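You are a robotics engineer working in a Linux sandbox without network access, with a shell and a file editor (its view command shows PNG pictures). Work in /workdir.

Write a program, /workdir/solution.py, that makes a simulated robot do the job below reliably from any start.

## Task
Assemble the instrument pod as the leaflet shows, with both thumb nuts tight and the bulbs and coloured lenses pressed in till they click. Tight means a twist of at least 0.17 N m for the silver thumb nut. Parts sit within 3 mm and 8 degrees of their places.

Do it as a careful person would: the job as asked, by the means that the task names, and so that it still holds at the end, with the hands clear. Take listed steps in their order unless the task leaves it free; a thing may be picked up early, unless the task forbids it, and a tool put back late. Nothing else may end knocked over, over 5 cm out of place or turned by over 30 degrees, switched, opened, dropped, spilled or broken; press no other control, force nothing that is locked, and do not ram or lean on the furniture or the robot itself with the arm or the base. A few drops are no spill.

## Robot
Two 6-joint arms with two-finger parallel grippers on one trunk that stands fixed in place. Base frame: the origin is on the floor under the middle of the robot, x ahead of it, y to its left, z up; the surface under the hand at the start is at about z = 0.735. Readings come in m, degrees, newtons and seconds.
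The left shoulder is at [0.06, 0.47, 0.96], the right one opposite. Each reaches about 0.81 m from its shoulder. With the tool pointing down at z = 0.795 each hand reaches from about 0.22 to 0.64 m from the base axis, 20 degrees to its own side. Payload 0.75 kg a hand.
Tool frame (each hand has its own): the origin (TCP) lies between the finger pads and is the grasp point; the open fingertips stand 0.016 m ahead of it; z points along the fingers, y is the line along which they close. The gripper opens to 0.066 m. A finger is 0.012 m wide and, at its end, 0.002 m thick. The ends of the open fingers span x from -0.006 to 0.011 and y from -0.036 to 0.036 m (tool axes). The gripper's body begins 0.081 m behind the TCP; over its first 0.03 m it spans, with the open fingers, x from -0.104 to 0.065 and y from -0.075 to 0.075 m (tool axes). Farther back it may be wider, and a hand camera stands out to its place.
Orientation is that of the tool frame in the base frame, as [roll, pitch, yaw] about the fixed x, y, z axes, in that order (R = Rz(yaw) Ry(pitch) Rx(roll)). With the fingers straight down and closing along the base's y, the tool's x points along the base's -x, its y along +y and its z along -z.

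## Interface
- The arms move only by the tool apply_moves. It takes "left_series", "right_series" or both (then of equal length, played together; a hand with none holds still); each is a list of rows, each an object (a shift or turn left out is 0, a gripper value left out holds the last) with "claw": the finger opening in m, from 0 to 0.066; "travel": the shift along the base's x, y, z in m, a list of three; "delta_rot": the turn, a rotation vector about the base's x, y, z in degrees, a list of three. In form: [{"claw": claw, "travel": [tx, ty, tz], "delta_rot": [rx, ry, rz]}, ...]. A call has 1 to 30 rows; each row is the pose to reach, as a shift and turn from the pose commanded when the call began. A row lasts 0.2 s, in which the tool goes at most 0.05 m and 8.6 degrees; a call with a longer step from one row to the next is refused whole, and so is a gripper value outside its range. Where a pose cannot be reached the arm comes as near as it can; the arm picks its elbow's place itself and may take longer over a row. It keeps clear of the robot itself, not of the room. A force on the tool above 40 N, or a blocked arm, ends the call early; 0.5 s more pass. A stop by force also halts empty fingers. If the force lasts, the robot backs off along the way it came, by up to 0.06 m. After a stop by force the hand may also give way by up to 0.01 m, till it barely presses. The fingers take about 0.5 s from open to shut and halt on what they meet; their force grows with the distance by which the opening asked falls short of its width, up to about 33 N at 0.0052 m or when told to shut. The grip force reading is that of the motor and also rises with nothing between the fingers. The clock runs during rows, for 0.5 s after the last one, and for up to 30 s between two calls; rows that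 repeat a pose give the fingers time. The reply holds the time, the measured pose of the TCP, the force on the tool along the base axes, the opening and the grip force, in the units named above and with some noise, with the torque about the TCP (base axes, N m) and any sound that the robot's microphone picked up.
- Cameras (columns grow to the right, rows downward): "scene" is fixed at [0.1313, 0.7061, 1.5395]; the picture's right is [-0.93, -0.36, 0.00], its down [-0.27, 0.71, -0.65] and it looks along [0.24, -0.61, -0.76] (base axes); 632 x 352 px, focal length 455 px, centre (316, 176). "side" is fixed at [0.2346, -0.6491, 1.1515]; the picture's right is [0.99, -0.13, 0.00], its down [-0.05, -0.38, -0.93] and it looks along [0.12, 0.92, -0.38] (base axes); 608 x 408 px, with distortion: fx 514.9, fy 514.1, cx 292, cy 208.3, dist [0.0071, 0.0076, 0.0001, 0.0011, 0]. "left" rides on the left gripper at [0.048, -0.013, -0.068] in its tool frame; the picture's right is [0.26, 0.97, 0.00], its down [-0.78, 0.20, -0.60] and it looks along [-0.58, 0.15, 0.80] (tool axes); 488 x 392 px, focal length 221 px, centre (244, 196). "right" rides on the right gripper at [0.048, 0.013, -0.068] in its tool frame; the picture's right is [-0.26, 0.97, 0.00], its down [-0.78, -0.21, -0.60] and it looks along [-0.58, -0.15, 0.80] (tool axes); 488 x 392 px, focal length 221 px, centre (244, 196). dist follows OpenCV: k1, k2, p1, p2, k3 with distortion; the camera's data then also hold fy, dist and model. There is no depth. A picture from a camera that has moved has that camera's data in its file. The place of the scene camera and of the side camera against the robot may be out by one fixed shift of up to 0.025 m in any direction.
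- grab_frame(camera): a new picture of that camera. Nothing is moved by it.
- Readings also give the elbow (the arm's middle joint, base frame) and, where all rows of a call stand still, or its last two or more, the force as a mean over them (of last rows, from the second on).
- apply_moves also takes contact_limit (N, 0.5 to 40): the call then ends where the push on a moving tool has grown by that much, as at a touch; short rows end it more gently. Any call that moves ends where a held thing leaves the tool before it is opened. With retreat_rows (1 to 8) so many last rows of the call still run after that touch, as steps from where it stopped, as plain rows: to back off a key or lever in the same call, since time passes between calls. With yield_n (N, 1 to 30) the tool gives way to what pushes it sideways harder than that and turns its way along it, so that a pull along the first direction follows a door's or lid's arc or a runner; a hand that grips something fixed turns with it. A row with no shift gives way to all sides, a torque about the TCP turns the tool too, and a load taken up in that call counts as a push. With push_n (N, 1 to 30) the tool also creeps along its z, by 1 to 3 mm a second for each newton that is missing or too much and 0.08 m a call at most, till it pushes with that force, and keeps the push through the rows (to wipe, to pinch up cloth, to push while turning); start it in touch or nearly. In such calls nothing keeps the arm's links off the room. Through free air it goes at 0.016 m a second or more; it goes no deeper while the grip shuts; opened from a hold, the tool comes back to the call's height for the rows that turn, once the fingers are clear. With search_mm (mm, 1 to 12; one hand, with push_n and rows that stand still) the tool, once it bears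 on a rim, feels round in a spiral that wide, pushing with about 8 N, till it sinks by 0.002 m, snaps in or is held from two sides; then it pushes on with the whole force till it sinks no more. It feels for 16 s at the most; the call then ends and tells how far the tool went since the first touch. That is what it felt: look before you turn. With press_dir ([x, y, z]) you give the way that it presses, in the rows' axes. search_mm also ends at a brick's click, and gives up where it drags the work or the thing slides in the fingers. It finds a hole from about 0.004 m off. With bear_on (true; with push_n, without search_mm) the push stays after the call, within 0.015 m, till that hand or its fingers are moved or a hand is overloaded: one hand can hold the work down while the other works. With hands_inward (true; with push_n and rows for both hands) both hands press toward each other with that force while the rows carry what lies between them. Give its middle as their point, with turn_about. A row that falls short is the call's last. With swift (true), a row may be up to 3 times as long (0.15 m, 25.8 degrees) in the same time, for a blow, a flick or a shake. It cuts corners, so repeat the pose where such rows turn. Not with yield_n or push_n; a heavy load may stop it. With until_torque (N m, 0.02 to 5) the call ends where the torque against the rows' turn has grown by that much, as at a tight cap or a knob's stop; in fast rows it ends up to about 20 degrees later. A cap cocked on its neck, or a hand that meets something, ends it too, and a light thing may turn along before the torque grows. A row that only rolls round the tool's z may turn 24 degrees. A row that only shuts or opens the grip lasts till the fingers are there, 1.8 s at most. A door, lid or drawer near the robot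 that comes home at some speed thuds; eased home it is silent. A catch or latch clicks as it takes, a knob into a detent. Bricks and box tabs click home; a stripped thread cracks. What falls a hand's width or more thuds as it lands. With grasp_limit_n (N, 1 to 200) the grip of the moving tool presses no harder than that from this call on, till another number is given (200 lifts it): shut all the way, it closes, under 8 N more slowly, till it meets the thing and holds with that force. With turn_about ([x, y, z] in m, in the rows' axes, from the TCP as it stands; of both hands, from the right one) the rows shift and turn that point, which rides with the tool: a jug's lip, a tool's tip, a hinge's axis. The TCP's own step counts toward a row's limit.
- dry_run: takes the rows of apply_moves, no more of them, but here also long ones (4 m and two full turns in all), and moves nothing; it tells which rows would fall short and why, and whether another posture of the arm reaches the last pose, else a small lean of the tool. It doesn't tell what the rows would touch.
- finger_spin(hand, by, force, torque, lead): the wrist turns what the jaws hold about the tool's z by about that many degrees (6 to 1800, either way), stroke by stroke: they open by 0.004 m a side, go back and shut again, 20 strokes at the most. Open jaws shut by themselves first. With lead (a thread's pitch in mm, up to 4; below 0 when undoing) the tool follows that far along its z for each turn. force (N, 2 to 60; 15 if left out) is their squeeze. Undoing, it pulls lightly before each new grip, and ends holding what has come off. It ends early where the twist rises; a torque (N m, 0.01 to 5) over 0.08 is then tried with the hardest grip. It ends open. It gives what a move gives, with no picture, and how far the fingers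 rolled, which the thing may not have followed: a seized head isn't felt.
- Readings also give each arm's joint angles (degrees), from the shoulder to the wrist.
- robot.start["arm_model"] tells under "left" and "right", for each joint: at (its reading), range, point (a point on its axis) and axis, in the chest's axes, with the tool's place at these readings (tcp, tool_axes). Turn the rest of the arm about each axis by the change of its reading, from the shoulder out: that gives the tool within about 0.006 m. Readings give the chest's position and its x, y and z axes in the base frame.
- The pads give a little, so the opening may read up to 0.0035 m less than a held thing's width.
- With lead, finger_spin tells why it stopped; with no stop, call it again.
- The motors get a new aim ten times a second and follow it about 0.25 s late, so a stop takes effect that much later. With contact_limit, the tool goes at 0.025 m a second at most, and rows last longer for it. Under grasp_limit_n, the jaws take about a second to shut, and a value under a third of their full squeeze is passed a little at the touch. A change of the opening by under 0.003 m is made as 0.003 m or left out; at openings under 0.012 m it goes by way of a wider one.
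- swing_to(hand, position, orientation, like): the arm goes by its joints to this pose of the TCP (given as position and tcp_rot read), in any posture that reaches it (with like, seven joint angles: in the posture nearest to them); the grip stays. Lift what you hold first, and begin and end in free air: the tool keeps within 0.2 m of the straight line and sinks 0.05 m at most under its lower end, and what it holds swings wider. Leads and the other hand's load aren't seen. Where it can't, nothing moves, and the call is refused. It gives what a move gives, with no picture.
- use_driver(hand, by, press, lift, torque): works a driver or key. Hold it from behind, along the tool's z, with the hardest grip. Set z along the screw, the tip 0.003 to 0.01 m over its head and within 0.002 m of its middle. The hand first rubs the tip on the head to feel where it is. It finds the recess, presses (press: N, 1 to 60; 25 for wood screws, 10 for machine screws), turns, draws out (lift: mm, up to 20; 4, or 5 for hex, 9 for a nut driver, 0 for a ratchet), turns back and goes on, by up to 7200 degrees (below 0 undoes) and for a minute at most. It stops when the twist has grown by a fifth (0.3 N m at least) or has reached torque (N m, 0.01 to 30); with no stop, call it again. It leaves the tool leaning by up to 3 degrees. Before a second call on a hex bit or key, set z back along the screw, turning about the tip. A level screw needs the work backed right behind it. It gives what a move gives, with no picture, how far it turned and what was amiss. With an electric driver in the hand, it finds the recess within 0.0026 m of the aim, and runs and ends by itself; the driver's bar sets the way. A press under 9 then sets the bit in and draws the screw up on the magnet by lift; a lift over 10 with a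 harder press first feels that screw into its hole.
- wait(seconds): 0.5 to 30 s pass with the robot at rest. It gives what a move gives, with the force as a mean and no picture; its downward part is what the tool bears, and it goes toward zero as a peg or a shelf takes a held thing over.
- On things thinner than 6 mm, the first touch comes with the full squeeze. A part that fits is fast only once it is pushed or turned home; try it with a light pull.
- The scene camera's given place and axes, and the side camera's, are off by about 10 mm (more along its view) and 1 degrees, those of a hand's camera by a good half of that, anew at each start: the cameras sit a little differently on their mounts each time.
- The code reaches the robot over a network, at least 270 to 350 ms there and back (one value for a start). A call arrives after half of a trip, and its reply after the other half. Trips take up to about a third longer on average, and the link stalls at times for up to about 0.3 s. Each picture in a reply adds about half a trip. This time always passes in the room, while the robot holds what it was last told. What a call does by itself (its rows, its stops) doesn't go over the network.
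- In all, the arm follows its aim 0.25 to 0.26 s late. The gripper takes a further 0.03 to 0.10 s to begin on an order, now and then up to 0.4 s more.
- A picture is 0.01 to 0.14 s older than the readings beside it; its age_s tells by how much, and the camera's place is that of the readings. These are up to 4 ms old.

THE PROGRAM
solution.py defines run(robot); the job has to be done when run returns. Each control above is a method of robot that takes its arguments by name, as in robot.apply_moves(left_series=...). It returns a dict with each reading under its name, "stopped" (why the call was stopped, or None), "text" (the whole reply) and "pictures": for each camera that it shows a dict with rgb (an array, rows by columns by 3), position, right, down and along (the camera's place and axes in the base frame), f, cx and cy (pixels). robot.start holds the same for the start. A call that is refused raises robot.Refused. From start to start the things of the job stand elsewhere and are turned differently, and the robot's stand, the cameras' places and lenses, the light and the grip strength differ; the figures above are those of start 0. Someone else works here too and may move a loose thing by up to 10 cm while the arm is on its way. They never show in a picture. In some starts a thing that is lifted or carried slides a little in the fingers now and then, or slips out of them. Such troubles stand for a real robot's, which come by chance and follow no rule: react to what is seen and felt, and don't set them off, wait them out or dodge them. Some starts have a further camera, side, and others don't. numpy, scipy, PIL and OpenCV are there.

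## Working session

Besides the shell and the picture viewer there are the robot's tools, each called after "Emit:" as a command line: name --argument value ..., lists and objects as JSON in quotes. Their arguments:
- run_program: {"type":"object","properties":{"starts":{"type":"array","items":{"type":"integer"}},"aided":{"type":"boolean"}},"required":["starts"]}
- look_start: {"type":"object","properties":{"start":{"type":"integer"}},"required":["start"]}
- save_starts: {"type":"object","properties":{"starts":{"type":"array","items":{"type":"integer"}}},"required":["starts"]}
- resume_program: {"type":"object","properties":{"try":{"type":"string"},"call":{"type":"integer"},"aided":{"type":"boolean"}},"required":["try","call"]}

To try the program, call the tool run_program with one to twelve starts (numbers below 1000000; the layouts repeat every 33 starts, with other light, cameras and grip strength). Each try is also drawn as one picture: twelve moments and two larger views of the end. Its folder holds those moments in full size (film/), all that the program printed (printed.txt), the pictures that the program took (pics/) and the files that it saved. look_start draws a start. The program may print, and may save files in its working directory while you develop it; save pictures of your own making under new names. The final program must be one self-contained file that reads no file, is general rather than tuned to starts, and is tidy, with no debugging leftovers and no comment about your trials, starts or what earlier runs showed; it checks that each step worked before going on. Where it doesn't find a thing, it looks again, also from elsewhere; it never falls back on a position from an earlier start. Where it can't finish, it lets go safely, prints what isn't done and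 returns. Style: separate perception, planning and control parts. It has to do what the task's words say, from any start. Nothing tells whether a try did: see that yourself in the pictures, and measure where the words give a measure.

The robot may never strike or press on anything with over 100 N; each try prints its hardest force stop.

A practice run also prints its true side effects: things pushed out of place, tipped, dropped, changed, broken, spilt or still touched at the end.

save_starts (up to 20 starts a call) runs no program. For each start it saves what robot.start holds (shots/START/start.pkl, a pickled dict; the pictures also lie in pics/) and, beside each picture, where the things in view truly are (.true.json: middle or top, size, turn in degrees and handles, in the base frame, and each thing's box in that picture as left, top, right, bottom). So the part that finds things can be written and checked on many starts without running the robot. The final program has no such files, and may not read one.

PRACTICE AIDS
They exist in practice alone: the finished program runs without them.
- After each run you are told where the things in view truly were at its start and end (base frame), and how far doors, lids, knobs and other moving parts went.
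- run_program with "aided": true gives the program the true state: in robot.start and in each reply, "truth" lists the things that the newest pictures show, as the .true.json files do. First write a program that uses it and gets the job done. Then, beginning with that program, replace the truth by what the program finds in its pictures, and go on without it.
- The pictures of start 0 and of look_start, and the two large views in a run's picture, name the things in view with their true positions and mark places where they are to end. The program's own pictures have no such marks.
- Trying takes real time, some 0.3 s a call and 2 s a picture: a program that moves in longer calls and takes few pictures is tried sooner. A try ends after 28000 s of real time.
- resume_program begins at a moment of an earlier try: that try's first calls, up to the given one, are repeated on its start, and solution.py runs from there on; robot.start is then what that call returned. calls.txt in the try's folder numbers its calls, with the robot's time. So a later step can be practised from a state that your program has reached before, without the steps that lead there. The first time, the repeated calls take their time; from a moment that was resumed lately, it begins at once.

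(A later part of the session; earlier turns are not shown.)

Emit:
run_program --starts '[198,231,264,228,261,229,209,226,222,211]' --aided true

```text
start 198: the program ran to its end; ended at 341 s after 181 calls; force stops 0; side effects: none; picture: runs/029_start198/film.png
truly, at the start (base frame, m): black pod back middle [0.393, 0.125, 0.77], turned -91.0 degrees; speedometer middle [0.461, 0.448, 0.757], turned -1.0 degrees; fuel gauge middle [0.459, 0.367, 0.762], turned 37.0 degrees; teal pod fascia middle [0.51, 0.122, 0.759], turned -91.0 degrees; small panel bulb middle [0.281, 0.174, 0.751], turned -34.0 degrees; small panel bulb middle [0.306, 0.325, 0.751], turned -104.0 degrees; small panel bulb middle [0.29, 0.072, 0.751], turned -144.0 degrees; silver thumb nut middle [0.505, -0.04, 0.751], turned 147.0 degrees; silver thumb nut middle [0.525, -0.14, 0.751], turned 96.0 degrees; green warning lens middle [0.287, -0.117, 0.751], turned 159.0 degrees; blue warning lens middle [0.427, -0.079, 0.751], turned 65.0 degrees; red warning lens middle [0.567, -0.011, 0.741], turned -28.0 degrees; pod parts board middle [0.413, 0.124, 0.745], turned -91.0 degrees
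truly, at the end (base frame, m): black pod back middle [0.393, 0.125, 0.77], turned -91.0 degrees; speedometer middle [0.461, 0.448, 0.757], turned -1.0 degrees; fuel gauge middle [0.459, 0.367, 0.762], turned 37.0 degrees; teal pod fascia middle [0.51, 0.122, 0.759], turned -91.0 degrees; small panel bulb middle [0.538, 0.381, 0.751], turned 156.0 degrees; small panel bulb middle [0.308, 0.324, 0.751], turned -94.0 degrees; small panel bulb middle [0.293, 0.106, 0.751], turned 28.0 degrees; silver thumb nut middle [0.505, -0.04, 0.751], turned 147.0 degrees; silver thumb nut middle [0.525, -0.14, 0.751], turned 96.0 degrees; green warning lens middle [0.287, -0.117, 0.752], turned 113.0 degrees; blue warning lens middle [0.449, -0.094, 0.751], turned 70.0 degrees; red warning lens middle [0.408, -0.136, 0.751], turned 147.0 degrees; red patch lead middle [0.564, -0.495, 0.737]; yellow patch lead middle [0.564, -0.365, 0.737]

start 231: the program ran to its end; ended at 361 s after 181 calls; force stops 0; side effects: none; picture: runs/029_start231/film.png
truly, at the start (base frame, m): black pod back middle [0.393, 0.125, 0.77], turned -91.0 degrees; speedometer middle [0.461, 0.448, 0.757], turned -1.0 degrees; fuel gauge middle [0.459, 0.367, 0.762], turned 37.0 degrees; teal pod fascia middle [0.51, 0.122, 0.759], turned -91.0 degrees; small panel bulb middle [0.281, 0.174, 0.751], turned -34.0 degrees; small panel bulb middle [0.306, 0.325, 0.751], turned -104.0 degrees; small panel bulb middle [0.29, 0.072, 0.751], turned -144.0 degrees; silver thumb nut middle [0.505, -0.04, 0.751], turned 147.0 degrees; silver thumb nut middle [0.525, -0.14, 0.751], turned 96.0 degrees; green warning lens middle [0.287, -0.117, 0.751], turned 159.0 degrees; blue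 warning lens middle [0.427, -0.079, 0.751], turned 65.0 degrees; red warning lens middle [0.567, -0.011, 0.741], turned -28.0 degrees; pod parts board middle [0.413, 0.124, 0.745], turned -91.0 degrees; pod leaflet middle [0.776, 0.159, 0.868], turned -86.0 degrees
truly, at the end (base frame, m): black pod back middle [0.393, 0.125, 0.77], turned -91.0 degrees; speedometer middle [0.461, 0.448, 0.757], turned -1.0 degrees; fuel gauge middle [0.459, 0.367, 0.762], turned 37.0 degrees; teal pod fascia middle [0.51, 0.122, 0.759], turned -91.0 degrees; small panel bulb middle [0.538, 0.379, 0.751], turned 157.0 degrees; small panel bulb middle [0.309, 0.324, 0.751], turned 172.0 degrees; small panel bulb middle [0.294, 0.106, 0.751], turned 28.0 degrees; silver thumb nut middle [0.505, -0.04, 0.751], turned 147.0 degrees; silver thumb nut middle [0.525, -0.14, 0.751], turned 96.0 degrees; green warning lens middle [0.287, -0.117, 0.751], turned 159.0 degrees; blue warning lens middle [0.427, -0.079, 0.751], turned 53.0 degrees; red warning lens middle [0.407, -0.134, 0.751], turned 96.0 degrees; red patch lead middle [0.564, -0.495, 0.737]; yellow patch lead middle [0.564, -0.365, 0.737]

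start 264: the program ran to its end; ended at 345 s after 198 calls; force stops 0; side effects: none; picture: runs/029_start264/film.png
truly, at the start (base frame, m): black pod back middle [0.393, 0.125, 0.77], turned -91.0 degrees; speedometer middle [0.461, 0.448, 0.757], turned -1.0 degrees; fuel gauge middle [0.459, 0.367, 0.762], turned 37.0 degrees; teal pod fascia middle [0.51, 0.122, 0.759], turned -91.0 degrees; small panel bulb middle [0.281, 0.174, 0.751], turned -34.0 degrees; small panel bulb middle [0.306, 0.325, 0.751], turned -104.0 degrees; small panel bulb middle [0.29, 0.072, 0.751], turned -144.0 degrees; silver thumb nut middle [0.505, -0.04, 0.751], turned 147.0 degrees; silver thumb nut middle [0.525, -0.14, 0.751], turned 96.0 degrees; green warning lens middle [0.287, -0.117, 0.751], turned 159.0 degrees; blue warning lens middle [0.427, -0.079, 0.751], turned 65.0 degrees; red warning lens middle [0.567, -0.011, 0.741], turned -28.0 degrees; pod parts board middle [0.413, 0.124, 0.745], turned -91.0 degrees; yellow patch lead middle [0.564, -0.365, 0.737]; yellow plug middle [0.659, -0.329, 0.741], turned -90.0 degrees; pod leaflet middle [0.776, 0.159, 0.868], turned -86.0 degrees
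truly, at the end (base frame, m): black pod back middle [0.393, 0.125, 0.77], turned -91.0 degrees; speedometer middle [0.461, 0.448, 0.757], turned -1.0 degrees; fuel gauge middle [0.459, 0.367, 0.762], turned 37.0 degrees; teal pod fascia middle [0.51, 0.122, 0.759], turned -91.0 degrees; small panel bulb middle [0.282, 0.174, 0.751], turned 4.0 degrees; small panel bulb middle [0.31, 0.324, 0.751], turned -13.0 degrees; small panel bulb middle [0.539, 0.381, 0.751], turned -113.0 degrees; silver thumb nut middle [0.505, -0.04, 0.751], turned 147.0 degrees; silver thumb nut middle [0.525, -0.14, 0.751], turned 96.0 degrees; green warning lens middle [0.287, -0.117, 0.751], turned 159.0 degrees; blue warning lens middle [0.427, -0.079, 0.751], turned 65.0 degrees; red warning lens middle [0.158, -0.097, 0.052], turned -42.0 degrees; red patch lead middle [0.564, -0.495, 0.737]; yellow patch lead middle [0.564, -0.365, 0.737]

start 228: the program ran to its end; ended at 335 s after 182 calls; force stops 0; side effects: none; picture: runs/029_start228/film.png
truly, at the start (base frame, m): black pod back middle [0.418, 0.06, 0.77], turned -90.0 degrees; speedometer middle [0.367, 0.424, 0.752], turned 71.0 degrees; fuel gauge middle [0.518, 0.329, 0.762], turned -23.0 degrees; teal pod fascia middle [0.554, 0.109, 0.759], turned -90.0 degrees; small panel bulb middle [0.321, 0.179, 0.751], turned 170.0 degrees; small panel bulb middle [0.304, 0.149, 0.751], turned -169.0 degrees; small panel bulb middle [0.296, 0.355, 0.751], turned 166.0 degrees; silver thumb nut middle [0.42, -0.108, 0.751], turned 142.0 degrees; silver thumb nut middle [0.497, -0.217, 0.751], turned -27.0 degrees; green warning lens middle [0.313, -0.288, 0.741], turned 64.0 degrees; blue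 warning lens middle [0.27, 0.074, 0.744], turned 158.0 degrees; red warning lens middle [0.613, -0.039, 0.741], turned -120.0 degrees; pod parts board middle [0.438, 0.06, 0.745], turned -90.0 degrees; orange work shirt middle [0.639, 0.595, 0.781], its own corners (two of the hem, then the upper outer ends) [[0.599, 0.635, 0.737], [0.533, 0.56, 0.737], [0.655, 0.535, 0.736], [0.563, 0.701, 0.736]], the middle of its top edge [0.64, 0.597, 0.737], 12% lying open; pod leaflet middle [0.766, 0.118, 0.868], turned -89.0 degrees
truly, at the end (base frame, m): black pod back middle [0.418, 0.06, 0.77], turned -90.0 degrees; speedometer middle [0.367, 0.424, 0.752], turned 71.0 degrees; fuel gauge middle [0.518, 0.329, 0.762], turned -23.0 degrees; teal pod fascia middle [0.554, 0.109, 0.759], turned -90.0 degrees; small panel bulb middle [0.321, 0.18, 0.751], turned 165.0 degrees; small panel bulb middle [0.304, 0.148, 0.751], turned -168.0 degrees; small panel bulb middle [0.441, 0.32, 0.751], turned 54.0 degrees; silver thumb nut middle [0.42, -0.108, 0.751], turned 142.0 degrees; silver thumb nut middle [0.497, -0.217, 0.751], turned -27.0 degrees; green warning lens middle [0.313, -0.288, 0.741], turned 64.0 degrees; blue warning lens middle [0.44, -0.198, 0.752], turned 26.0 degrees; red warning lens middle [0.319, -0.202, 0.751], turned 105.0 degrees; yellow patch lead middle [0.564, -0.415, 0.737]; red patch lead middle [0.564, -0.545, 0.737]

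start 261: the program ran to its end; ended at 374 s after 200 calls; force stops 0; side effects: none; picture: runs/029_start261/film.png
truly, at the start (base frame, m): black pod back middle [0.418, 0.06, 0.77], turned -90.0 degrees; speedometer middle [0.367, 0.425, 0.752], turned 71.0 degrees; fuel gauge middle [0.518, 0.329, 0.762], turned -23.0 degrees; teal pod fascia middle [0.554, 0.109, 0.759], turned -90.0 degrees; small panel bulb middle [0.32, 0.179, 0.751], turned 170.0 degrees; small panel bulb middle [0.304, 0.149, 0.751], turned -169.0 degrees; small panel bulb middle [0.296, 0.355, 0.751], turned 166.0 degrees; silver thumb nut middle [0.42, -0.108, 0.751], turned 142.0 degrees; silver thumb nut middle [0.497, -0.217, 0.751], turned -27.0 degrees; green warning lens middle [0.314, -0.288, 0.741], turned 64.0 degrees; blue warning lens middle [0.27, 0.075, 0.744], turned 158.0 degrees; red warning lens middle [0.613, -0.039, 0.741], turned -120.0 degrees; pod parts board middle [0.438, 0.06, 0.745], turned -90.0 degrees
truly, at the end (base frame, m): black pod back middle [0.418, 0.06, 0.77], turned -90.0 degrees; speedometer middle [0.367, 0.425, 0.752], turned 71.0 degrees; fuel gauge middle [0.518, 0.329, 0.762], turned -23.0 degrees; teal pod fascia middle [0.554, 0.109, 0.759], turned -90.0 degrees; small panel bulb middle [0.322, 0.179, 0.751], turned 79.0 degrees; small panel bulb middle [0.304, 0.149, 0.751], turned -169.0 degrees; small panel bulb middle [0.481, 0.28, 0.751], turned 112.0 degrees; silver thumb nut middle [0.318, 0.001, 0.751], turned -113.0 degrees; silver thumb nut middle [0.497, -0.217, 0.751], turned -27.0 degrees; green warning lens middle [0.314, -0.288, 0.741], turned 64.0 degrees; blue warning lens middle [0.444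, 0.322, 0.754], turned 60.0 degrees; red warning lens middle [0.318, -0.2, 0.751], turned 121.0 degrees; yellow patch lead middle [0.564, -0.415, 0.737]; red patch lead middle [0.564, -0.545, 0.737]

start 229: the program ran to its end; ended at 374 s after 181 calls; force stops 0; side effects: none; picture: runs/029_start229/film.png
truly, at the start (base frame, m): black pod back middle [0.415, 0.02, 0.77], turned -90.0 degrees; speedometer middle [0.486, 0.279, 0.762], turned -91.0 degrees; fuel gauge middle [0.377, 0.339, 0.757], turned -55.0 degrees; teal pod fascia middle [0.54, -0.056, 0.759], turned 95.0 degrees; small panel bulb middle [0.335, 0.162, 0.751], turned 133.0 degrees; small panel bulb middle [0.286, 0.335, 0.741], turned 5.0 degrees; small panel bulb middle [0.292, 0.16, 0.751], turned -134.0 degrees; silver thumb nut middle [0.436, -0.118, 0.751], turned -179.0 degrees; silver thumb nut middle [0.524, -0.278, 0.751], turned -82.0 degrees; green warning lens middle [0.456, -0.289, 0.741], turned 25.0 degrees; blue warning lens middle [0.353, -0.096, 0.751], turned -178.0 degrees; red warning lens middle [0.494, 0.11, 0.751], turned -66.0 degrees; pod parts board middle [0.435, 0.02, 0.745], turned -90.0 degrees
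truly, at the end (base frame, m): black pod back middle [0.415, 0.02, 0.77], turned -90.0 degrees; speedometer middle [0.486, 0.279, 0.762], turned -91.0 degrees; fuel gauge middle [0.377, 0.339, 0.757], turned -55.0 degrees; teal pod fascia middle [0.316, 0.021, 0.759], turned 90.0 degrees; small panel bulb middle [0.334, 0.162, 0.751], turned 135.0 degrees; small panel bulb middle [0.553, 0.24, 0.751], turned 120.0 degrees; small panel bulb middle [0.475, 0.199, 0.751], turned 173.0 degrees; silver thumb nut middle [0.436, -0.118, 0.751], turned -179.0 degrees; silver thumb nut middle [0.524, -0.278, 0.751], turned -82.0 degrees; green warning lens middle [0.315, -0.201, 0.752], turned -150.0 degrees; blue warning lens middle [0.353, -0.096, 0.752], turned -90.0 degrees; red warning lens middle [0.494, 0.11, 0.752], turned -156.0 degrees; yellow patch lead middle [0.564, -0.465, 0.737]; red patch lead middle [0.564, -0.595, 0.737]; orange work shirt middle [0.639, 0.545, 0.781], its own corners (two of the hem, then the upper outer ends) [[0.599, 0.585, 0.737], [0.533, 0.51, 0.737], [0.655, 0.485, 0.736], [0.563, 0.651, 0.736]], the middle of its top edge [0.64, 0.547, 0.737], 12% lying open

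start 209: the program ran to its end; ended at 346 s after 182 calls; force stops 0; side effects: none; picture: runs/029_start209/film.png
truly, at the start (base frame, m): black pod back middle [0.413, 0.145, 0.77], turned -91.0 degrees; speedometer middle [0.434, 0.457, 0.759], turned -176.0 degrees; fuel gauge middle [0.401, 0.36, 0.762], turned -103.0 degrees; teal pod fascia middle [0.53, 0.142, 0.759], turned -91.0 degrees; small panel bulb middle [0.355, 0.457, 0.741], turned 146.0 degrees; small panel bulb middle [0.281, 0.334, 0.741], turned -177.0 degrees; small panel bulb middle [0.332, 0.22, 0.751], turned -112.0 degrees; silver thumb nut middle [0.437, -0.02, 0.751], turned 114.0 degrees; silver thumb nut middle [0.567, -0.106, 0.751], turned -124.0 degrees; green warning lens middle [0.322, -0.007, 0.751], turned 133.0 degrees; blue warning lens middle [0.412, -0.089, 0.751], turned -124.0 degrees; red warning lens middle [0.372, -0.011, 0.751], turned -180.0 degrees; pod parts board middle [0.433, 0.144, 0.745], turned -91.0 degrees; yellow patch lead middle [0.564, -0.315, 0.737]; pod leaflet middle [0.76, 0.249, 0.868], turned -90.0 degrees; yellow plug middle [0.659, -0.279, 0.741], turned -90.0 degrees
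truly, at the end (base frame, m): black pod back middle [0.413, 0.145, 0.77], turned -91.0 degrees; speedometer middle [0.434, 0.457, 0.759], turned -176.0 degrees; fuel gauge middle [0.401, 0.36, 0.762], turned -103.0 degrees; teal pod fascia middle [0.53, 0.142, 0.759], turned -91.0 degrees; small panel bulb middle [0.479, 0.363, 0.751], turned -31.0 degrees; small panel bulb middle [0.562, 0.399, 0.751], turned 148.0 degrees; small panel bulb middle [0.332, 0.22, 0.751], turned -112.0 degrees; silver thumb nut middle [0.437, -0.02, 0.751], turned 114.0 degrees; silver thumb nut middle [0.567, -0.106, 0.751], turned -124.0 degrees; green warning lens middle [0.322, -0.008, 0.751], turned 117.0 degrees; blue warning lens middle [0.311, 0.049, 0.751], turned -82.0 degrees; red warning lens middle [0.521, 0.322, 0.752], turned -3.0 degrees; red patch lead middle [0.564, -0.445, 0.737]; yellow patch lead middle [0.564, -0.315, 0.737]; pod parts board middle [0.433, 0.144, 0.745], turned -91.0 degrees

start 226: the program ran to its end; ended at 344 s after 189 calls; force stops 0; side effects: none; picture: runs/029_start226/film.png
truly, at the start (base frame, m): black pod back middle [0.317, -0.032, 0.77], turned -89.0 degrees; speedometer middle [0.311, 0.152, 0.762], turned -117.0 degrees; fuel gauge middle [0.477, 0.2, 0.762], turned -129.0 degrees; teal pod fascia middle [0.434, -0.03, 0.759], turned -89.0 degrees; small panel bulb middle [0.205, 0.257, 0.751], turned -128.0 degrees; small panel bulb middle [0.206, -0.032, 0.751], turned 37.0 degrees; small panel bulb middle [0.227, 0.078, 0.751], turned -157.0 degrees; silver thumb nut middle [0.35, -0.217, 0.751], turned -175.0 degrees; silver thumb nut middle [0.496, -0.316, 0.746], turned 133.0 degrees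; green warning lens middle [0.236, 0.047, 0.751], turned 44.0 degrees; blue warning lens middle [0.26, -0.294, 0.751], turned -22.0 degrees; red warning lens middle [0.388, -0.203, 0.751], turned 18.0 degrees; pod parts board middle [0.337, -0.032, 0.745], turned -89.0 degrees; pod leaflet middle [0.655, 0.045, 0.868], turned -99.0 degrees; yellow patch lead middle [0.464, -0.515, 0.737]
truly, at the end (base frame, m): black pod back middle [0.317, -0.032, 0.77], turned -89.0 degrees; speedometer middle [0.311, 0.152, 0.762], turned -117.0 degrees; fuel gauge middle [0.477, 0.2, 0.762], turned -129.0 degrees; teal pod fascia middle [0.434, -0.03, 0.759], turned -89.0 degrees; small panel bulb middle [0.292, 0.23, 0.751], turned 83.0 degrees; small panel bulb middle [0.384, -0.289, 0.751], turned -46.0 degrees; small panel bulb middle [0.373, 0.189, 0.751], turned 58.0 degrees; silver thumb nut middle [0.35, -0.217, 0.751], turned -175.0 degrees; silver thumb nut middle [0.496, -0.316, 0.746], turned 133.0 degrees; green warning lens middle [0.413, 0.229, 0.751], turned -104.0 degrees; blue warning lens middle [0.423, -0.249, 0.751], turned -33.0 degrees; red warning lens middle [0.388, -0.203, 0.751], turned 18.0 degrees; orange work shirt middle [0.539, 0.495, 0.781], its own corners (two of the hem, then the upper outer ends) [[0.499, 0.535, 0.737], [0.433, 0.46, 0.737], [0.555, 0.435, 0.736], [0.463, 0.601, 0.736]], the middle of its top edge [0.54, 0.497, 0.737], 12% lying open; yellow patch lead middle [0.464, -0.515, 0.737]; yellow plug middle [0.559, -0.479, 0.741], turned -90.0 degrees; red patch lead middle [0.464, -0.645, 0.737]

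start 222: the program ran to its end; ended at 359 s after 193 calls; force stops 0; side effects: none; picture: runs/029_start222/film.png
truly, at the start (base frame, m): black pod back middle [0.308, 0.086, 0.77], turned -87.0 degrees; speedometer middle [0.397, 0.269, 0.762], turned -175.0 degrees; fuel gauge middle [0.474, 0.365, 0.757], turned 176.0 degrees; teal pod fascia middle [0.425, 0.092, 0.759], turned -87.0 degrees; small panel bulb middle [0.203, 0.135, 0.751], turned 25.0 degrees; small panel bulb middle [0.209, 0.174, 0.751], turned 28.0 degrees; silver thumb nut middle [0.476, -0.113, 0.751], turned -40.0 degrees; silver thumb nut middle [0.461, -0.193, 0.751], turned 104.0 degrees; green warning lens middle [0.271, -0.255, 0.741], turned -119.0 degrees; blue warning lens middle [0.233, -0.112, 0.751], turned 16.0 degrees; red warning lens middle [0.433, -0.06, 0.751], turned 147.0 degrees; pod parts board middle [0.328, 0.087, 0.745], turned -87.0 degrees; pod leaflet middle [0.639, 0.016, 0.868], turned -94.0 degrees; orange work shirt middle [0.539, 0.595, 0.781], its own corners (two of the hem, then the upper outer ends) [[0.499, 0.635, 0.737], [0.433, 0.561, 0.737], [0.555, 0.535, 0.736], [0.463, 0.702, 0.736]], the middle of its top edge [0.54, 0.597, 0.737], 12% lying open; yellow patch lead middle [0.464, -0.415, 0.737]; yellow plug middle [0.559, -0.379, 0.741], turned -90.0 degrees
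truly, at the end (base frame, m): black pod back middle [0.308, 0.086, 0.77], turned -87.0 degrees; speedometer middle [0.397, 0.269, 0.762], turned -175.0 degrees; fuel gauge middle [0.474, 0.365, 0.757], turned 176.0 degrees; teal pod fascia middle [0.425, 0.092, 0.759], turned -87.0 degrees; small panel bulb middle [0.277, 0.306, 0.751], turned 50.0 degrees; small panel bulb middle [0.354, 0.35, 0.751], turned 50.0 degrees; small panel bulb middle [0.319, 0.267, 0.751], turned 49.0 degrees; silver thumb nut middle [0.476, -0.113, 0.751], turned -40.0 degrees; silver thumb nut middle [0.461, -0.193, 0.751], turned 104.0 degrees; green warning lens middle [0.421, -0.128, 0.751], turned 58.0 degrees; blue warning lens middle [0.384, -0.171, 0.752], turned 68.0 degrees; red warning lens middle [0.378, -0.09, 0.751], turned 75.0 degrees; yellow patch lead middle [0.464, -0.415, 0.737]; red patch lead middle [0.464, -0.545, 0.737]; orange work shirt middle [0.539, 0.595, 0.781], its own corners (two of the hem, then the upper outer ends) [[0.499, 0.635, 0.737], [0.433, 0.561, 0.737], [0.555, 0.535, 0.736], [0.463, 0.702, 0.736]], the middle of its top edge [0.54, 0.597, 0.737], 12% lying open; yellow plug middle [0.559, -0.451, 0.741], turned -90.0 degrees

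start 211: the program ran to its end; ended at 337 s after 177 calls; force stops 0; side effects: none; picture: runs/029_start211/film.png
truly, at the start (base frame, m): black pod back middle [0.415, 0.02, 0.77], turned -90.0 degrees; speedometer middle [0.461, 0.241, 0.762], turned -2.0 degrees; fuel gauge middle [0.601, 0.26, 0.752], turned -78.0 degrees; teal pod fascia middle [0.519, 0.033, 0.759], turned 89.0 degrees; small panel bulb middle [0.294, 0.157, 0.751], turned 11.0 degrees; small panel bulb middle [0.313, 0.346, 0.741], turned 104.0 degrees; small panel bulb middle [0.281, 0.038, 0.741], turned -179.0 degrees; silver thumb nut middle [0.596, -0.022, 0.741], turned 76.0 degrees; silver thumb nut middle [0.533, -0.307, 0.741], turned -52.0 degrees; green warning lens middle [0.317, -0.029, 0.751], turned 155.0 degrees; blue warning lens middle [0.293, -0.114, 0.751], turned -166.0 degrees; red warning lens middle [0.61, -0.084, 0.741], turned -66.0 degrees; pod parts board middle [0.435, 0.02, 0.745], turned -90.0 degrees; pod leaflet middle [0.772, -0.002, 0.868], turned -92.0 degrees
truly, at the end (base frame, m): black pod back middle [0.415, 0.02, 0.77], turned -90.0 degrees; speedometer middle [0.461, 0.241, 0.762], turned -2.0 degrees; fuel gauge middle [0.601, 0.26, 0.752], turned -78.0 degrees; teal pod fascia middle [0.514, 0.1, 0.759], turned 90.0 degrees; small panel bulb middle [0.294, 0.157, 0.751], turned 11.0 degrees; small panel bulb middle [0.313, 0.346, 0.741], turned 104.0 degrees; small panel bulb middle [0.515, 0.279, 0.751], turned 30.0 degrees; silver thumb nut middle [0.596, -0.01, 0.741], turned 123.0 degrees; silver thumb nut middle [0.533, -0.307, 0.741], turned -52.0 degrees; green warning lens middle [0.317, -0.029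, 0.751], turned 155.0 degrees; blue warning lens middle [0.293, -0.114, 0.751], turned -167.0 degrees; red warning lens middle [0.316, -0.239, 0.751], turned -149.0 degrees; yellow patch lead middle [0.564, -0.465, 0.737]; red patch lead middle [0.564, -0.595, 0.737]; orange work shirt middle [0.639, 0.545, 0.781], its own corners (two of the hem, then the upper outer ends) [[0.599, 0.585, 0.737], [0.533, 0.51, 0.737], [0.655, 0.485, 0.736], [0.563, 0.651, 0.736]], the middle of its top edge [0.64, 0.547, 0.737], 12% lying open
```

```bash
cd /workdir && for d in runs/029_start*; do echo "== $d ok $(grep -c 'RESULT ok' $d/log.txt)"; grep -E "MAKESHIFT|RESULT FAIL|GAVE|Trace|LOSE" $d/log.txt | cut -c1-170; done; echo; grep -n "" runs/029_start264/log.txt | sed -n 4,32p | cut -c1-200
```

```text
== runs/029_start198 ok 5
[68 126s] PICK red lens right relay -30/-38 MAKESHIFT 2.4 w13 skew40 roll-12 cost 8.6 open 25/25
== runs/029_start209 ok 5
[76 146s] PICK bulb left relay 12/-7 MAKESHIFT 1.9 w12 skew40 roll-11 cost 5.3 open 24/24
[98 198s] PICK bulb left relay -15/0 MAKESHIFT 1.3 w27 skew0 roll-0 cost 4.0 open 39/39
[119 240s] PICK red lens left relay 15/0 MAKESHIFT 0.8 w18 skew0 roll0 cost 3.0 open 30/30
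== runs/029_start211 ok 3
[65 114s] PICK thumb nut right relay -34/-34 MAKESHIFT 1.0 w24 skew0 roll-0 cost 9.9 open 32/37
[77 133s] RESULT FAIL thumb nut the fingers did not shut on the thumb nut as they should
[91 159s] RESULT FAIL thumb nut no way was found to bring the thumb nut to its place
[97 180s] RESULT FAIL thumb nut no way was found to bring the thumb nut to its place
[97 180s] GAVE UP no way was found to bring the thumb nut to its place
[106 205s] PICK red lens right relay -30/0 MAKESHIFT 0.8 w18 skew0 roll-0 cost 3.8 open 30/30
[136 267s] PICK bulb left relay -0/0 MAKESHIFT 0.8 w27 skew0 roll-0 cost 3.9 open 39/39
== runs/029_start222 ok 6
[67 119s] PICK bulb left relay -30/-30 MAKESHIFT 1.9 w12 skew20 roll-0 cost 4.9 open 24/24
== runs/029_start226 ok 5
[69 121s] PICK bulb left relay 23/23 MAKESHIFT 1.9 w12 skew40 roll0 cost 6.4 open 24/24
[97 178s] PICK bulb right relay 30/30 MAKESHIFT 1.3 w12 skew20 roll0 cost 4.8 open 24/24
== runs/029_start228 ok 5
[65 114s] PICK red lens right relay 45/45 MAKESHIFT 1.3 w13 skew20 roll-0 cost 6.9 open 25/25
[97 182s] PICK blue lens right relay -38/52 MAKESHIFT 0.8 w13 skew0 roll0 cost 4.4 open 25/25
== runs/029_start229 ok 5
[68 127s] PICK bulb left relay -15/-15 MAKESHIFT 0.8 w27 skew0 roll0 cost 3.7 open 39/39
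[94 204s] PICK green lens right relay -30/0 MAKESHIFT 1.8 w18 skew0 roll0 cost 6.3 open 23/30
== runs/029_start231 ok 5
[68 132s] PICK red lens right relay -35/-38 MAKESHIFT 1.7 w13 skew20 roll-14 cost 8.6 open 21/25
== runs/029_start261 ok 5
[65 116s] PICK red lens right relay 45/45 MAKESHIFT 1.3 w13 skew20 roll-0 cost 6.9 open 25/25
[103 189s] RESULT FAIL blue lens the fingers did not shut on the blue lens as they should
== runs/029_start264 ok 3
[68 126s] PICK red lens right relay 35/38 MAKESHIFT 1.7 w13 skew20 roll14 cost 8.4 open 21/25
[78 143s] RESULT FAIL red lens the right arm was stopped on its way: stopped (right hand): the held thing left the tool; the commanded pose is now the measured one
[80 146s] LOSE red lens [59 -190 102]
[131 214s] GAVE UP min() iterable argument is empty

4:[61 76s] stock fasci[117 0 14] t0 speed[60 320 17] t1 fuel [61 243 17] t0 bulb[-91 199 6] t90 bulb[-113 48 6] t90 bulb[-101 -55 6] t90 thumb[116 -162 6] t0 thumb[139 -262 6] t0 green[-101 -245 6] t9
5:[67 114s]   inspect red lens right [176 -132 -4] 0.89/t90 0.89/t90 0.63/t90 0.62/t180 0.57/t90 views 2
6:[68 126s] PICK red lens right relay 35/38 MAKESHIFT 1.7 w13 skew20 roll14 cost 8.4 open 21/25
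7:[71 130s]   see_close share 0.82 [0.8 0.5 0.0 0.2 -0.1 1.2]
8:[71 130s]   close [0.2 0.1 0.1 0.2 -0.1 0.7]
9:[72 133s]   settle [-0.2 0.5 1.0 0.3 -0.0 -0.2]
10:[74 136s]   pinch 13.1 33
11:[76 139s]   held 0.79/44 [0.3 -0.7 -0.3 -9.3 1.9 -11.7] open 13.1
12:[78 143s]    > swing_to stopped (right hand): the held thing left the tool; the commanded pose is now the measured one heard: thud | stopped (right hand): the held thing left the tool; the commande
13:[78 143s] RESULT FAIL red lens the right arm was stopped on its way: stopped (right hand): the held thing left the tool; the commanded pose is now the measured one
14:[79 144s]    > apply_moves None heard: thud
15:[80 146s] LOSE red lens [59 -190 102]
16:[87 154s] stock fasci[117 0 14] t0 speed[60 320 17] t1 fuel [61 243 17] t0 bulb[-91 199 6] t90 bulb[-113 48 6] t90 bulb[-101 -55 6] t90 thumb[116 -162 6] t0 thumb[139 -262 6] t0 green[-101 -245 6] 
17:[87 154s] stock fasci[117 0 14] t0 speed[60 320 17] t1 fuel [61 243 17] t0 bulb[-91 199 6] t90 bulb[-113 48 6] t90 bulb[-101 -55 6] t90 thumb[116 -162 6] t0 thumb[139 -262 6] t0 green[-101 -245 6] 
18:[109 182s] stock fasci[117 0 14] t0 speed[60 320 17] t1 fuel [61 243 17] t0 bulb[-91 199 6] t90 bulb[-113 48 6] t90 bulb[-101 -55 6] t90 thumb[116 -162 6] t0 thumb[139 -262 6] t0 green[-101 -245 6]
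19:[109 182s] stock fasci[117 0 14] t0 speed[60 320 17] t1 fuel [61 243 17] t0 bulb[-91 199 6] t90 bulb[-113 48 6] t90 bulb[-101 -55 6] t90 thumb[116 -162 6] t0 thumb[139 -262 6] t0 green[-101 -245 6]
20:[131 214s] stock fasci[117 0 14] t0 speed[60 320 17] t1 fuel [61 243 17] t0 bulb[-91 199 6] t90 bulb[-113 48 6] t90 bulb[-101 -55 6] t90 thumb[116 -162 6] t0 thumb[139 -262 6] t0 green[-101 -245 6]
21:[131 214s] stock fasci[117 0 14] t0 speed[60 320 17] t1 fuel [61 243 17] t0 bulb[-91 199 6] t90 bulb[-113 48 6] t90 bulb[-101 -55 6] t90 thumb[116 -162 6] t0 thumb[139 -262 6] t0 green[-101 -245 6]
22:[131 214s] PRINT Trying again: the right arm was stopped on its way: stopped (right hand): the held thing left the tool; the commanded pose is now the measured one
23:[131 214s] GAVE UP min() iterable argument is empty
24:[136 230s]   inspect bulb left [-101 -54 6] 0.73/t90 0.73/t90 0.43/t90 views 2
25:[137 238s] PICK bulb left relay 0/0 roll-0 cost 2.6 open 24/24
26:[141 244s]   see_close share 0.86 [1.0 -0.3 -0.0 0.1 -0.2 2.7]
27:[141 244s]   close [0.8 -0.5 -0.2 -0.0 0.0 2.4]
28:[142 248s]   settle [0.1 0.4 -0.2 0.2 -0.0 -0.0]
29:[144 251s]   pinch 10.8 34
30:[146 254s]   held 0.81/79 [0.2 -0.1 0.0 0.0 -0.0 -0.1] open 10.8
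31:[148 256s]   held 0.77/82 [-0.0 -0.0 0.1 -0.0 -0.0 0.0] open 10.8
32:[152 266s] RESULT ok bulb relay
```

```bash
cd /workdir; sed -n 4,18p runs/029_start211/log.txt | cut -c1-220; echo; grep -B7 -A12 "RESULT FAIL" runs/029_start261/log.txt | cut -c1-200; cat sv.py
```

```text
[60 70s] stock fasci[104 13 14] t0 speed[46 220 17] t1 fuel [184 240 8] t1 bulb[-102 326 -4] t90 bulb[-122 137 6] t90 bulb[-134 19 -4] t90 thumb[180 -41 -4] t0 thumb[119 -327 -4] t0 green[-98 -49 6] t90 blue [-122 -134 6
[64 105s]   inspect thumb nut right [180 -41 -4] 0.87/t0 0.86/t0 0.68/t90 0.64/t90 0.63/t180 views 2
[65 114s] PICK thumb nut right relay -34/-34 MAKESHIFT 1.0 w24 skew0 roll-0 cost 9.9 open 32/37
[71 123s]   see_close share 0.92 [0.4 -0.3 0.0 0.0 0.1 0.0]
[71 123s]   close [0.3 -0.3 -0.0 0.1 0.1 0.0]
[74 129s]   settle [1.9 0.9 4.8 0.6 -0.2 -0.2]
[75 131s]    > apply_moves stopped in row 1 (right hand): the held thing left the tool; the commanded pose is now the measured one stopped in row 1 (right hand): the held thing left the tool; the commanded pose is now th
[76 132s]   pinch 0.0 26
[77 133s] RESULT FAIL thumb nut the fingers did not shut on the thumb nut as they should
[79 136s] PRINT Trying again: the fingers did not shut on the thumb nut as they should
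[91 159s]   inspect thumb nut right [180 -31 -4] 0.87/t0 0.68/t179 0.66/t180 0.66/t146u 0.63/t147u views 3
[91 159s]   FAILED in plan no way was found to bring the thumb nut to its place
[91 159s] RESULT FAIL thumb nut no way was found to bring the thumb nut to its place
[91 159s] PRINT Trying again: no way was found to bring the thumb nut to its place
[91 159s]   FAILED in plan no way was found to bring the thumb nut to its place

[85 151s] RESULT ok red lens relay
[92 170s]   inspect blue lens right [-147 14 -1] 0.75/t0 0.71/t180 0.71/t180 0.57/t90 0.57/t90 views 2
[93 172s] PICK blue lens right final -30/-30 roll0 cost 0.4 open 25/25
[99 182s]   see_close share 0.92 [-0.2 0.4 0.0 -0.0 -0.3 -0.0]
[99 182s]   close [-0.2 0.2 -0.0 0.0 -0.3 -0.0]
[100 185s]   settle [0.7 -0.1 0.8 -0.1 0.2 -0.1]
[102 188s]   pinch 7.1 33
[103 189s] RESULT FAIL blue lens the fingers did not shut on the blue lens as they should
[104 192s] PRINT Trying again: the fingers did not shut on the blue lens as they should
[115 208s]   inspect blue lens left [-144 13 -4] 0.72/t90 0.71/t90 0.69/t90 0.68/t180 0.67/t90 views 3
[116 213s] PICK blue lens left relay -7/-7 roll-0 cost 2.1 open 25/25
[120 219s]   see_close share 0.53 [-0.6 -0.4 0.0 0.0 0.1 -15.8]
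[120 219s]   close [-0.1 -0.0 -0.0 0.0 -0.0 -3.5]
[122 224s]   settle [-0.1 -0.4 0.3 -0.0 0.2 0.0]
[124 227s]   pinch 12.9 32
[126 230s]   held 0.79/50 [-0.2 -0.4 -0.5 -0.1 10.5 3.5] open 12.9
[129 235s]   held 0.76/48 [-0.0 0.0 0.1 0.0 -0.0 0.0] open 12.9
[133 244s] RESULT ok blue lens relay
[138 255s]   inspect bulb left [-123 294 6] 0.74/t90 0.73/t90 0.67/t88u 0.67/t89u 0.31/t180 views 2
[139 261s] PICK bulb left relay -8/-7 roll0 cost 2.7 open 24/24
"sv.py run first last [radius mm | 0 = whole] [cols]: the views between two call numbers"
from dv import *
import sys,os
D=load(sys.argv[1]);a,b=int(sys.argv[2]),int(sys.argv[3]);r=float(sys.argv[4]) if len(sys.argv)>4 else 22;cols=int(sys.argv[5]) if len(sys.argv)>5 else (6 if r else 3);T=[]
for e in D['V']:
    if a<=e['call']<=b:
        if r:
            p=carry(e['tool'],[.003,0,.014]) if e['held'] or not e['marks'] else e['marks'][0].mean(0) if len(e['marks'][0]) else carry(e['tool'],[.003,0,.014])
            T.append(crop(e["v"],p,r*MM,int(os.environ.get("PX",240)),[(m,c) for m,c in zip(e['marks'],[(255,0,255),(0,255,255),(255,255,0)]*9)],str(e['call'])))
        else:
            o=overlay(e['v'],np.vstack(e['marks']+[np.zeros((0,3))]),1 if cols<4 else .7);cv2.putText(o,'%d %s'%(e['call'],e['by']),(3,14),0,.45,(255,255,0));T.append(o)
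sheet(T,cols)
```

```bash
cd /workdir && cat dv.py | head -40; ls runs/029_start211/pics | wc -l; ls runs/029_start211/film; python3 sv.py 029_start211 60 92 0 3
```

```text
from core import *
import pickle,glob
from PIL import Image
np.set_printoptions(precision=2,suppress=True,linewidth=190)
U6=np.repeat([MM,DEG],3)
class Lazy(dict):
    def __missing__(e,k):
        if k!='v': raise KeyError(k)
        rgb=cv2.imdecode(e['rgb'],1).astype(np.float32)/.8 if e['rgb'].ndim<3 else e['rgb'].astype(np.float32)
        h=e['hidden'];h=np.unpackbits(h).reshape(rgb.shape[:2])>0 if h is not None and h.ndim==1 else h
        e['v']=View(rgb,221.3,np.array([243.5,195.5]),e['pose'],h);return e['v']
def load(run):
    D=pickle.load(open(f'/workdir/runs/{run}/V.pkl','rb'));D['V']=[Lazy(e,run=run) for e in D['V']];return D
def crop(v,p,r,size=240,marks=(),text=''):
    "crop of radius r (m) round the point p"
    u=v.project(p);k=size/2/(r*v.focal/np.linalg.norm(v.eye-p));M=np.array([[k,0,size/2-k*u[0]],[0,k,size/2-k*u[1]]])
    o=cv2.warpAffine(np.clip(v.rgb,0,255).astype(np.uint8),M,(size,size),flags=cv2.INTER_CUBIC)
    for pts,col in marks:
        for w in v.project(pts).reshape(-1,2): cv2.circle(o,tuple(np.round(np.clip(M@np.r_[w,1],-999,9999)).astype(int)),1 if k>3.5 else 0,col,-1)
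    if text: cv2.putText(o,text,(3,14),0,.45,(255,255,0))
    return o
def sheet(tiles,cols,out='/workdir/v/a.png'):
    tiles=list(tiles);tiles+=[tiles[0]*0]*(-len(tiles)%cols)
    Image.fromarray(np.vstack([np.hstack(tiles[i:i+cols]) for i in range(0,len(tiles),cols)])).save(out)
def overlay(v,P,sc=1,col=(255,0,255)):
    o=cv2.resize(np.clip(v.rgb,0,255).astype(np.uint8),None,fx=sc,fy=sc,interpolation=cv2.INTER_CUBIC if sc>1 else cv2.INTER_AREA)
    for u in v.project(P[View.sees(View(v.rgb,v.focal,v.centre,v.pose),P)]): 
        u=np.round((u+.5)*sc-.5).astype(int);o[u[1],u[0]]=col;o[u[1],min(u[0]+1,o.shape[1]-1)]=col
    return o
116
00_0s.png
01_19s.png
02_31s.png
03_48s.png
04_70s.png
05_114s.png
06_145s.png
07_175s.png
08_217s.png
09_257s.png
10_288s.png
11_337s.png
```

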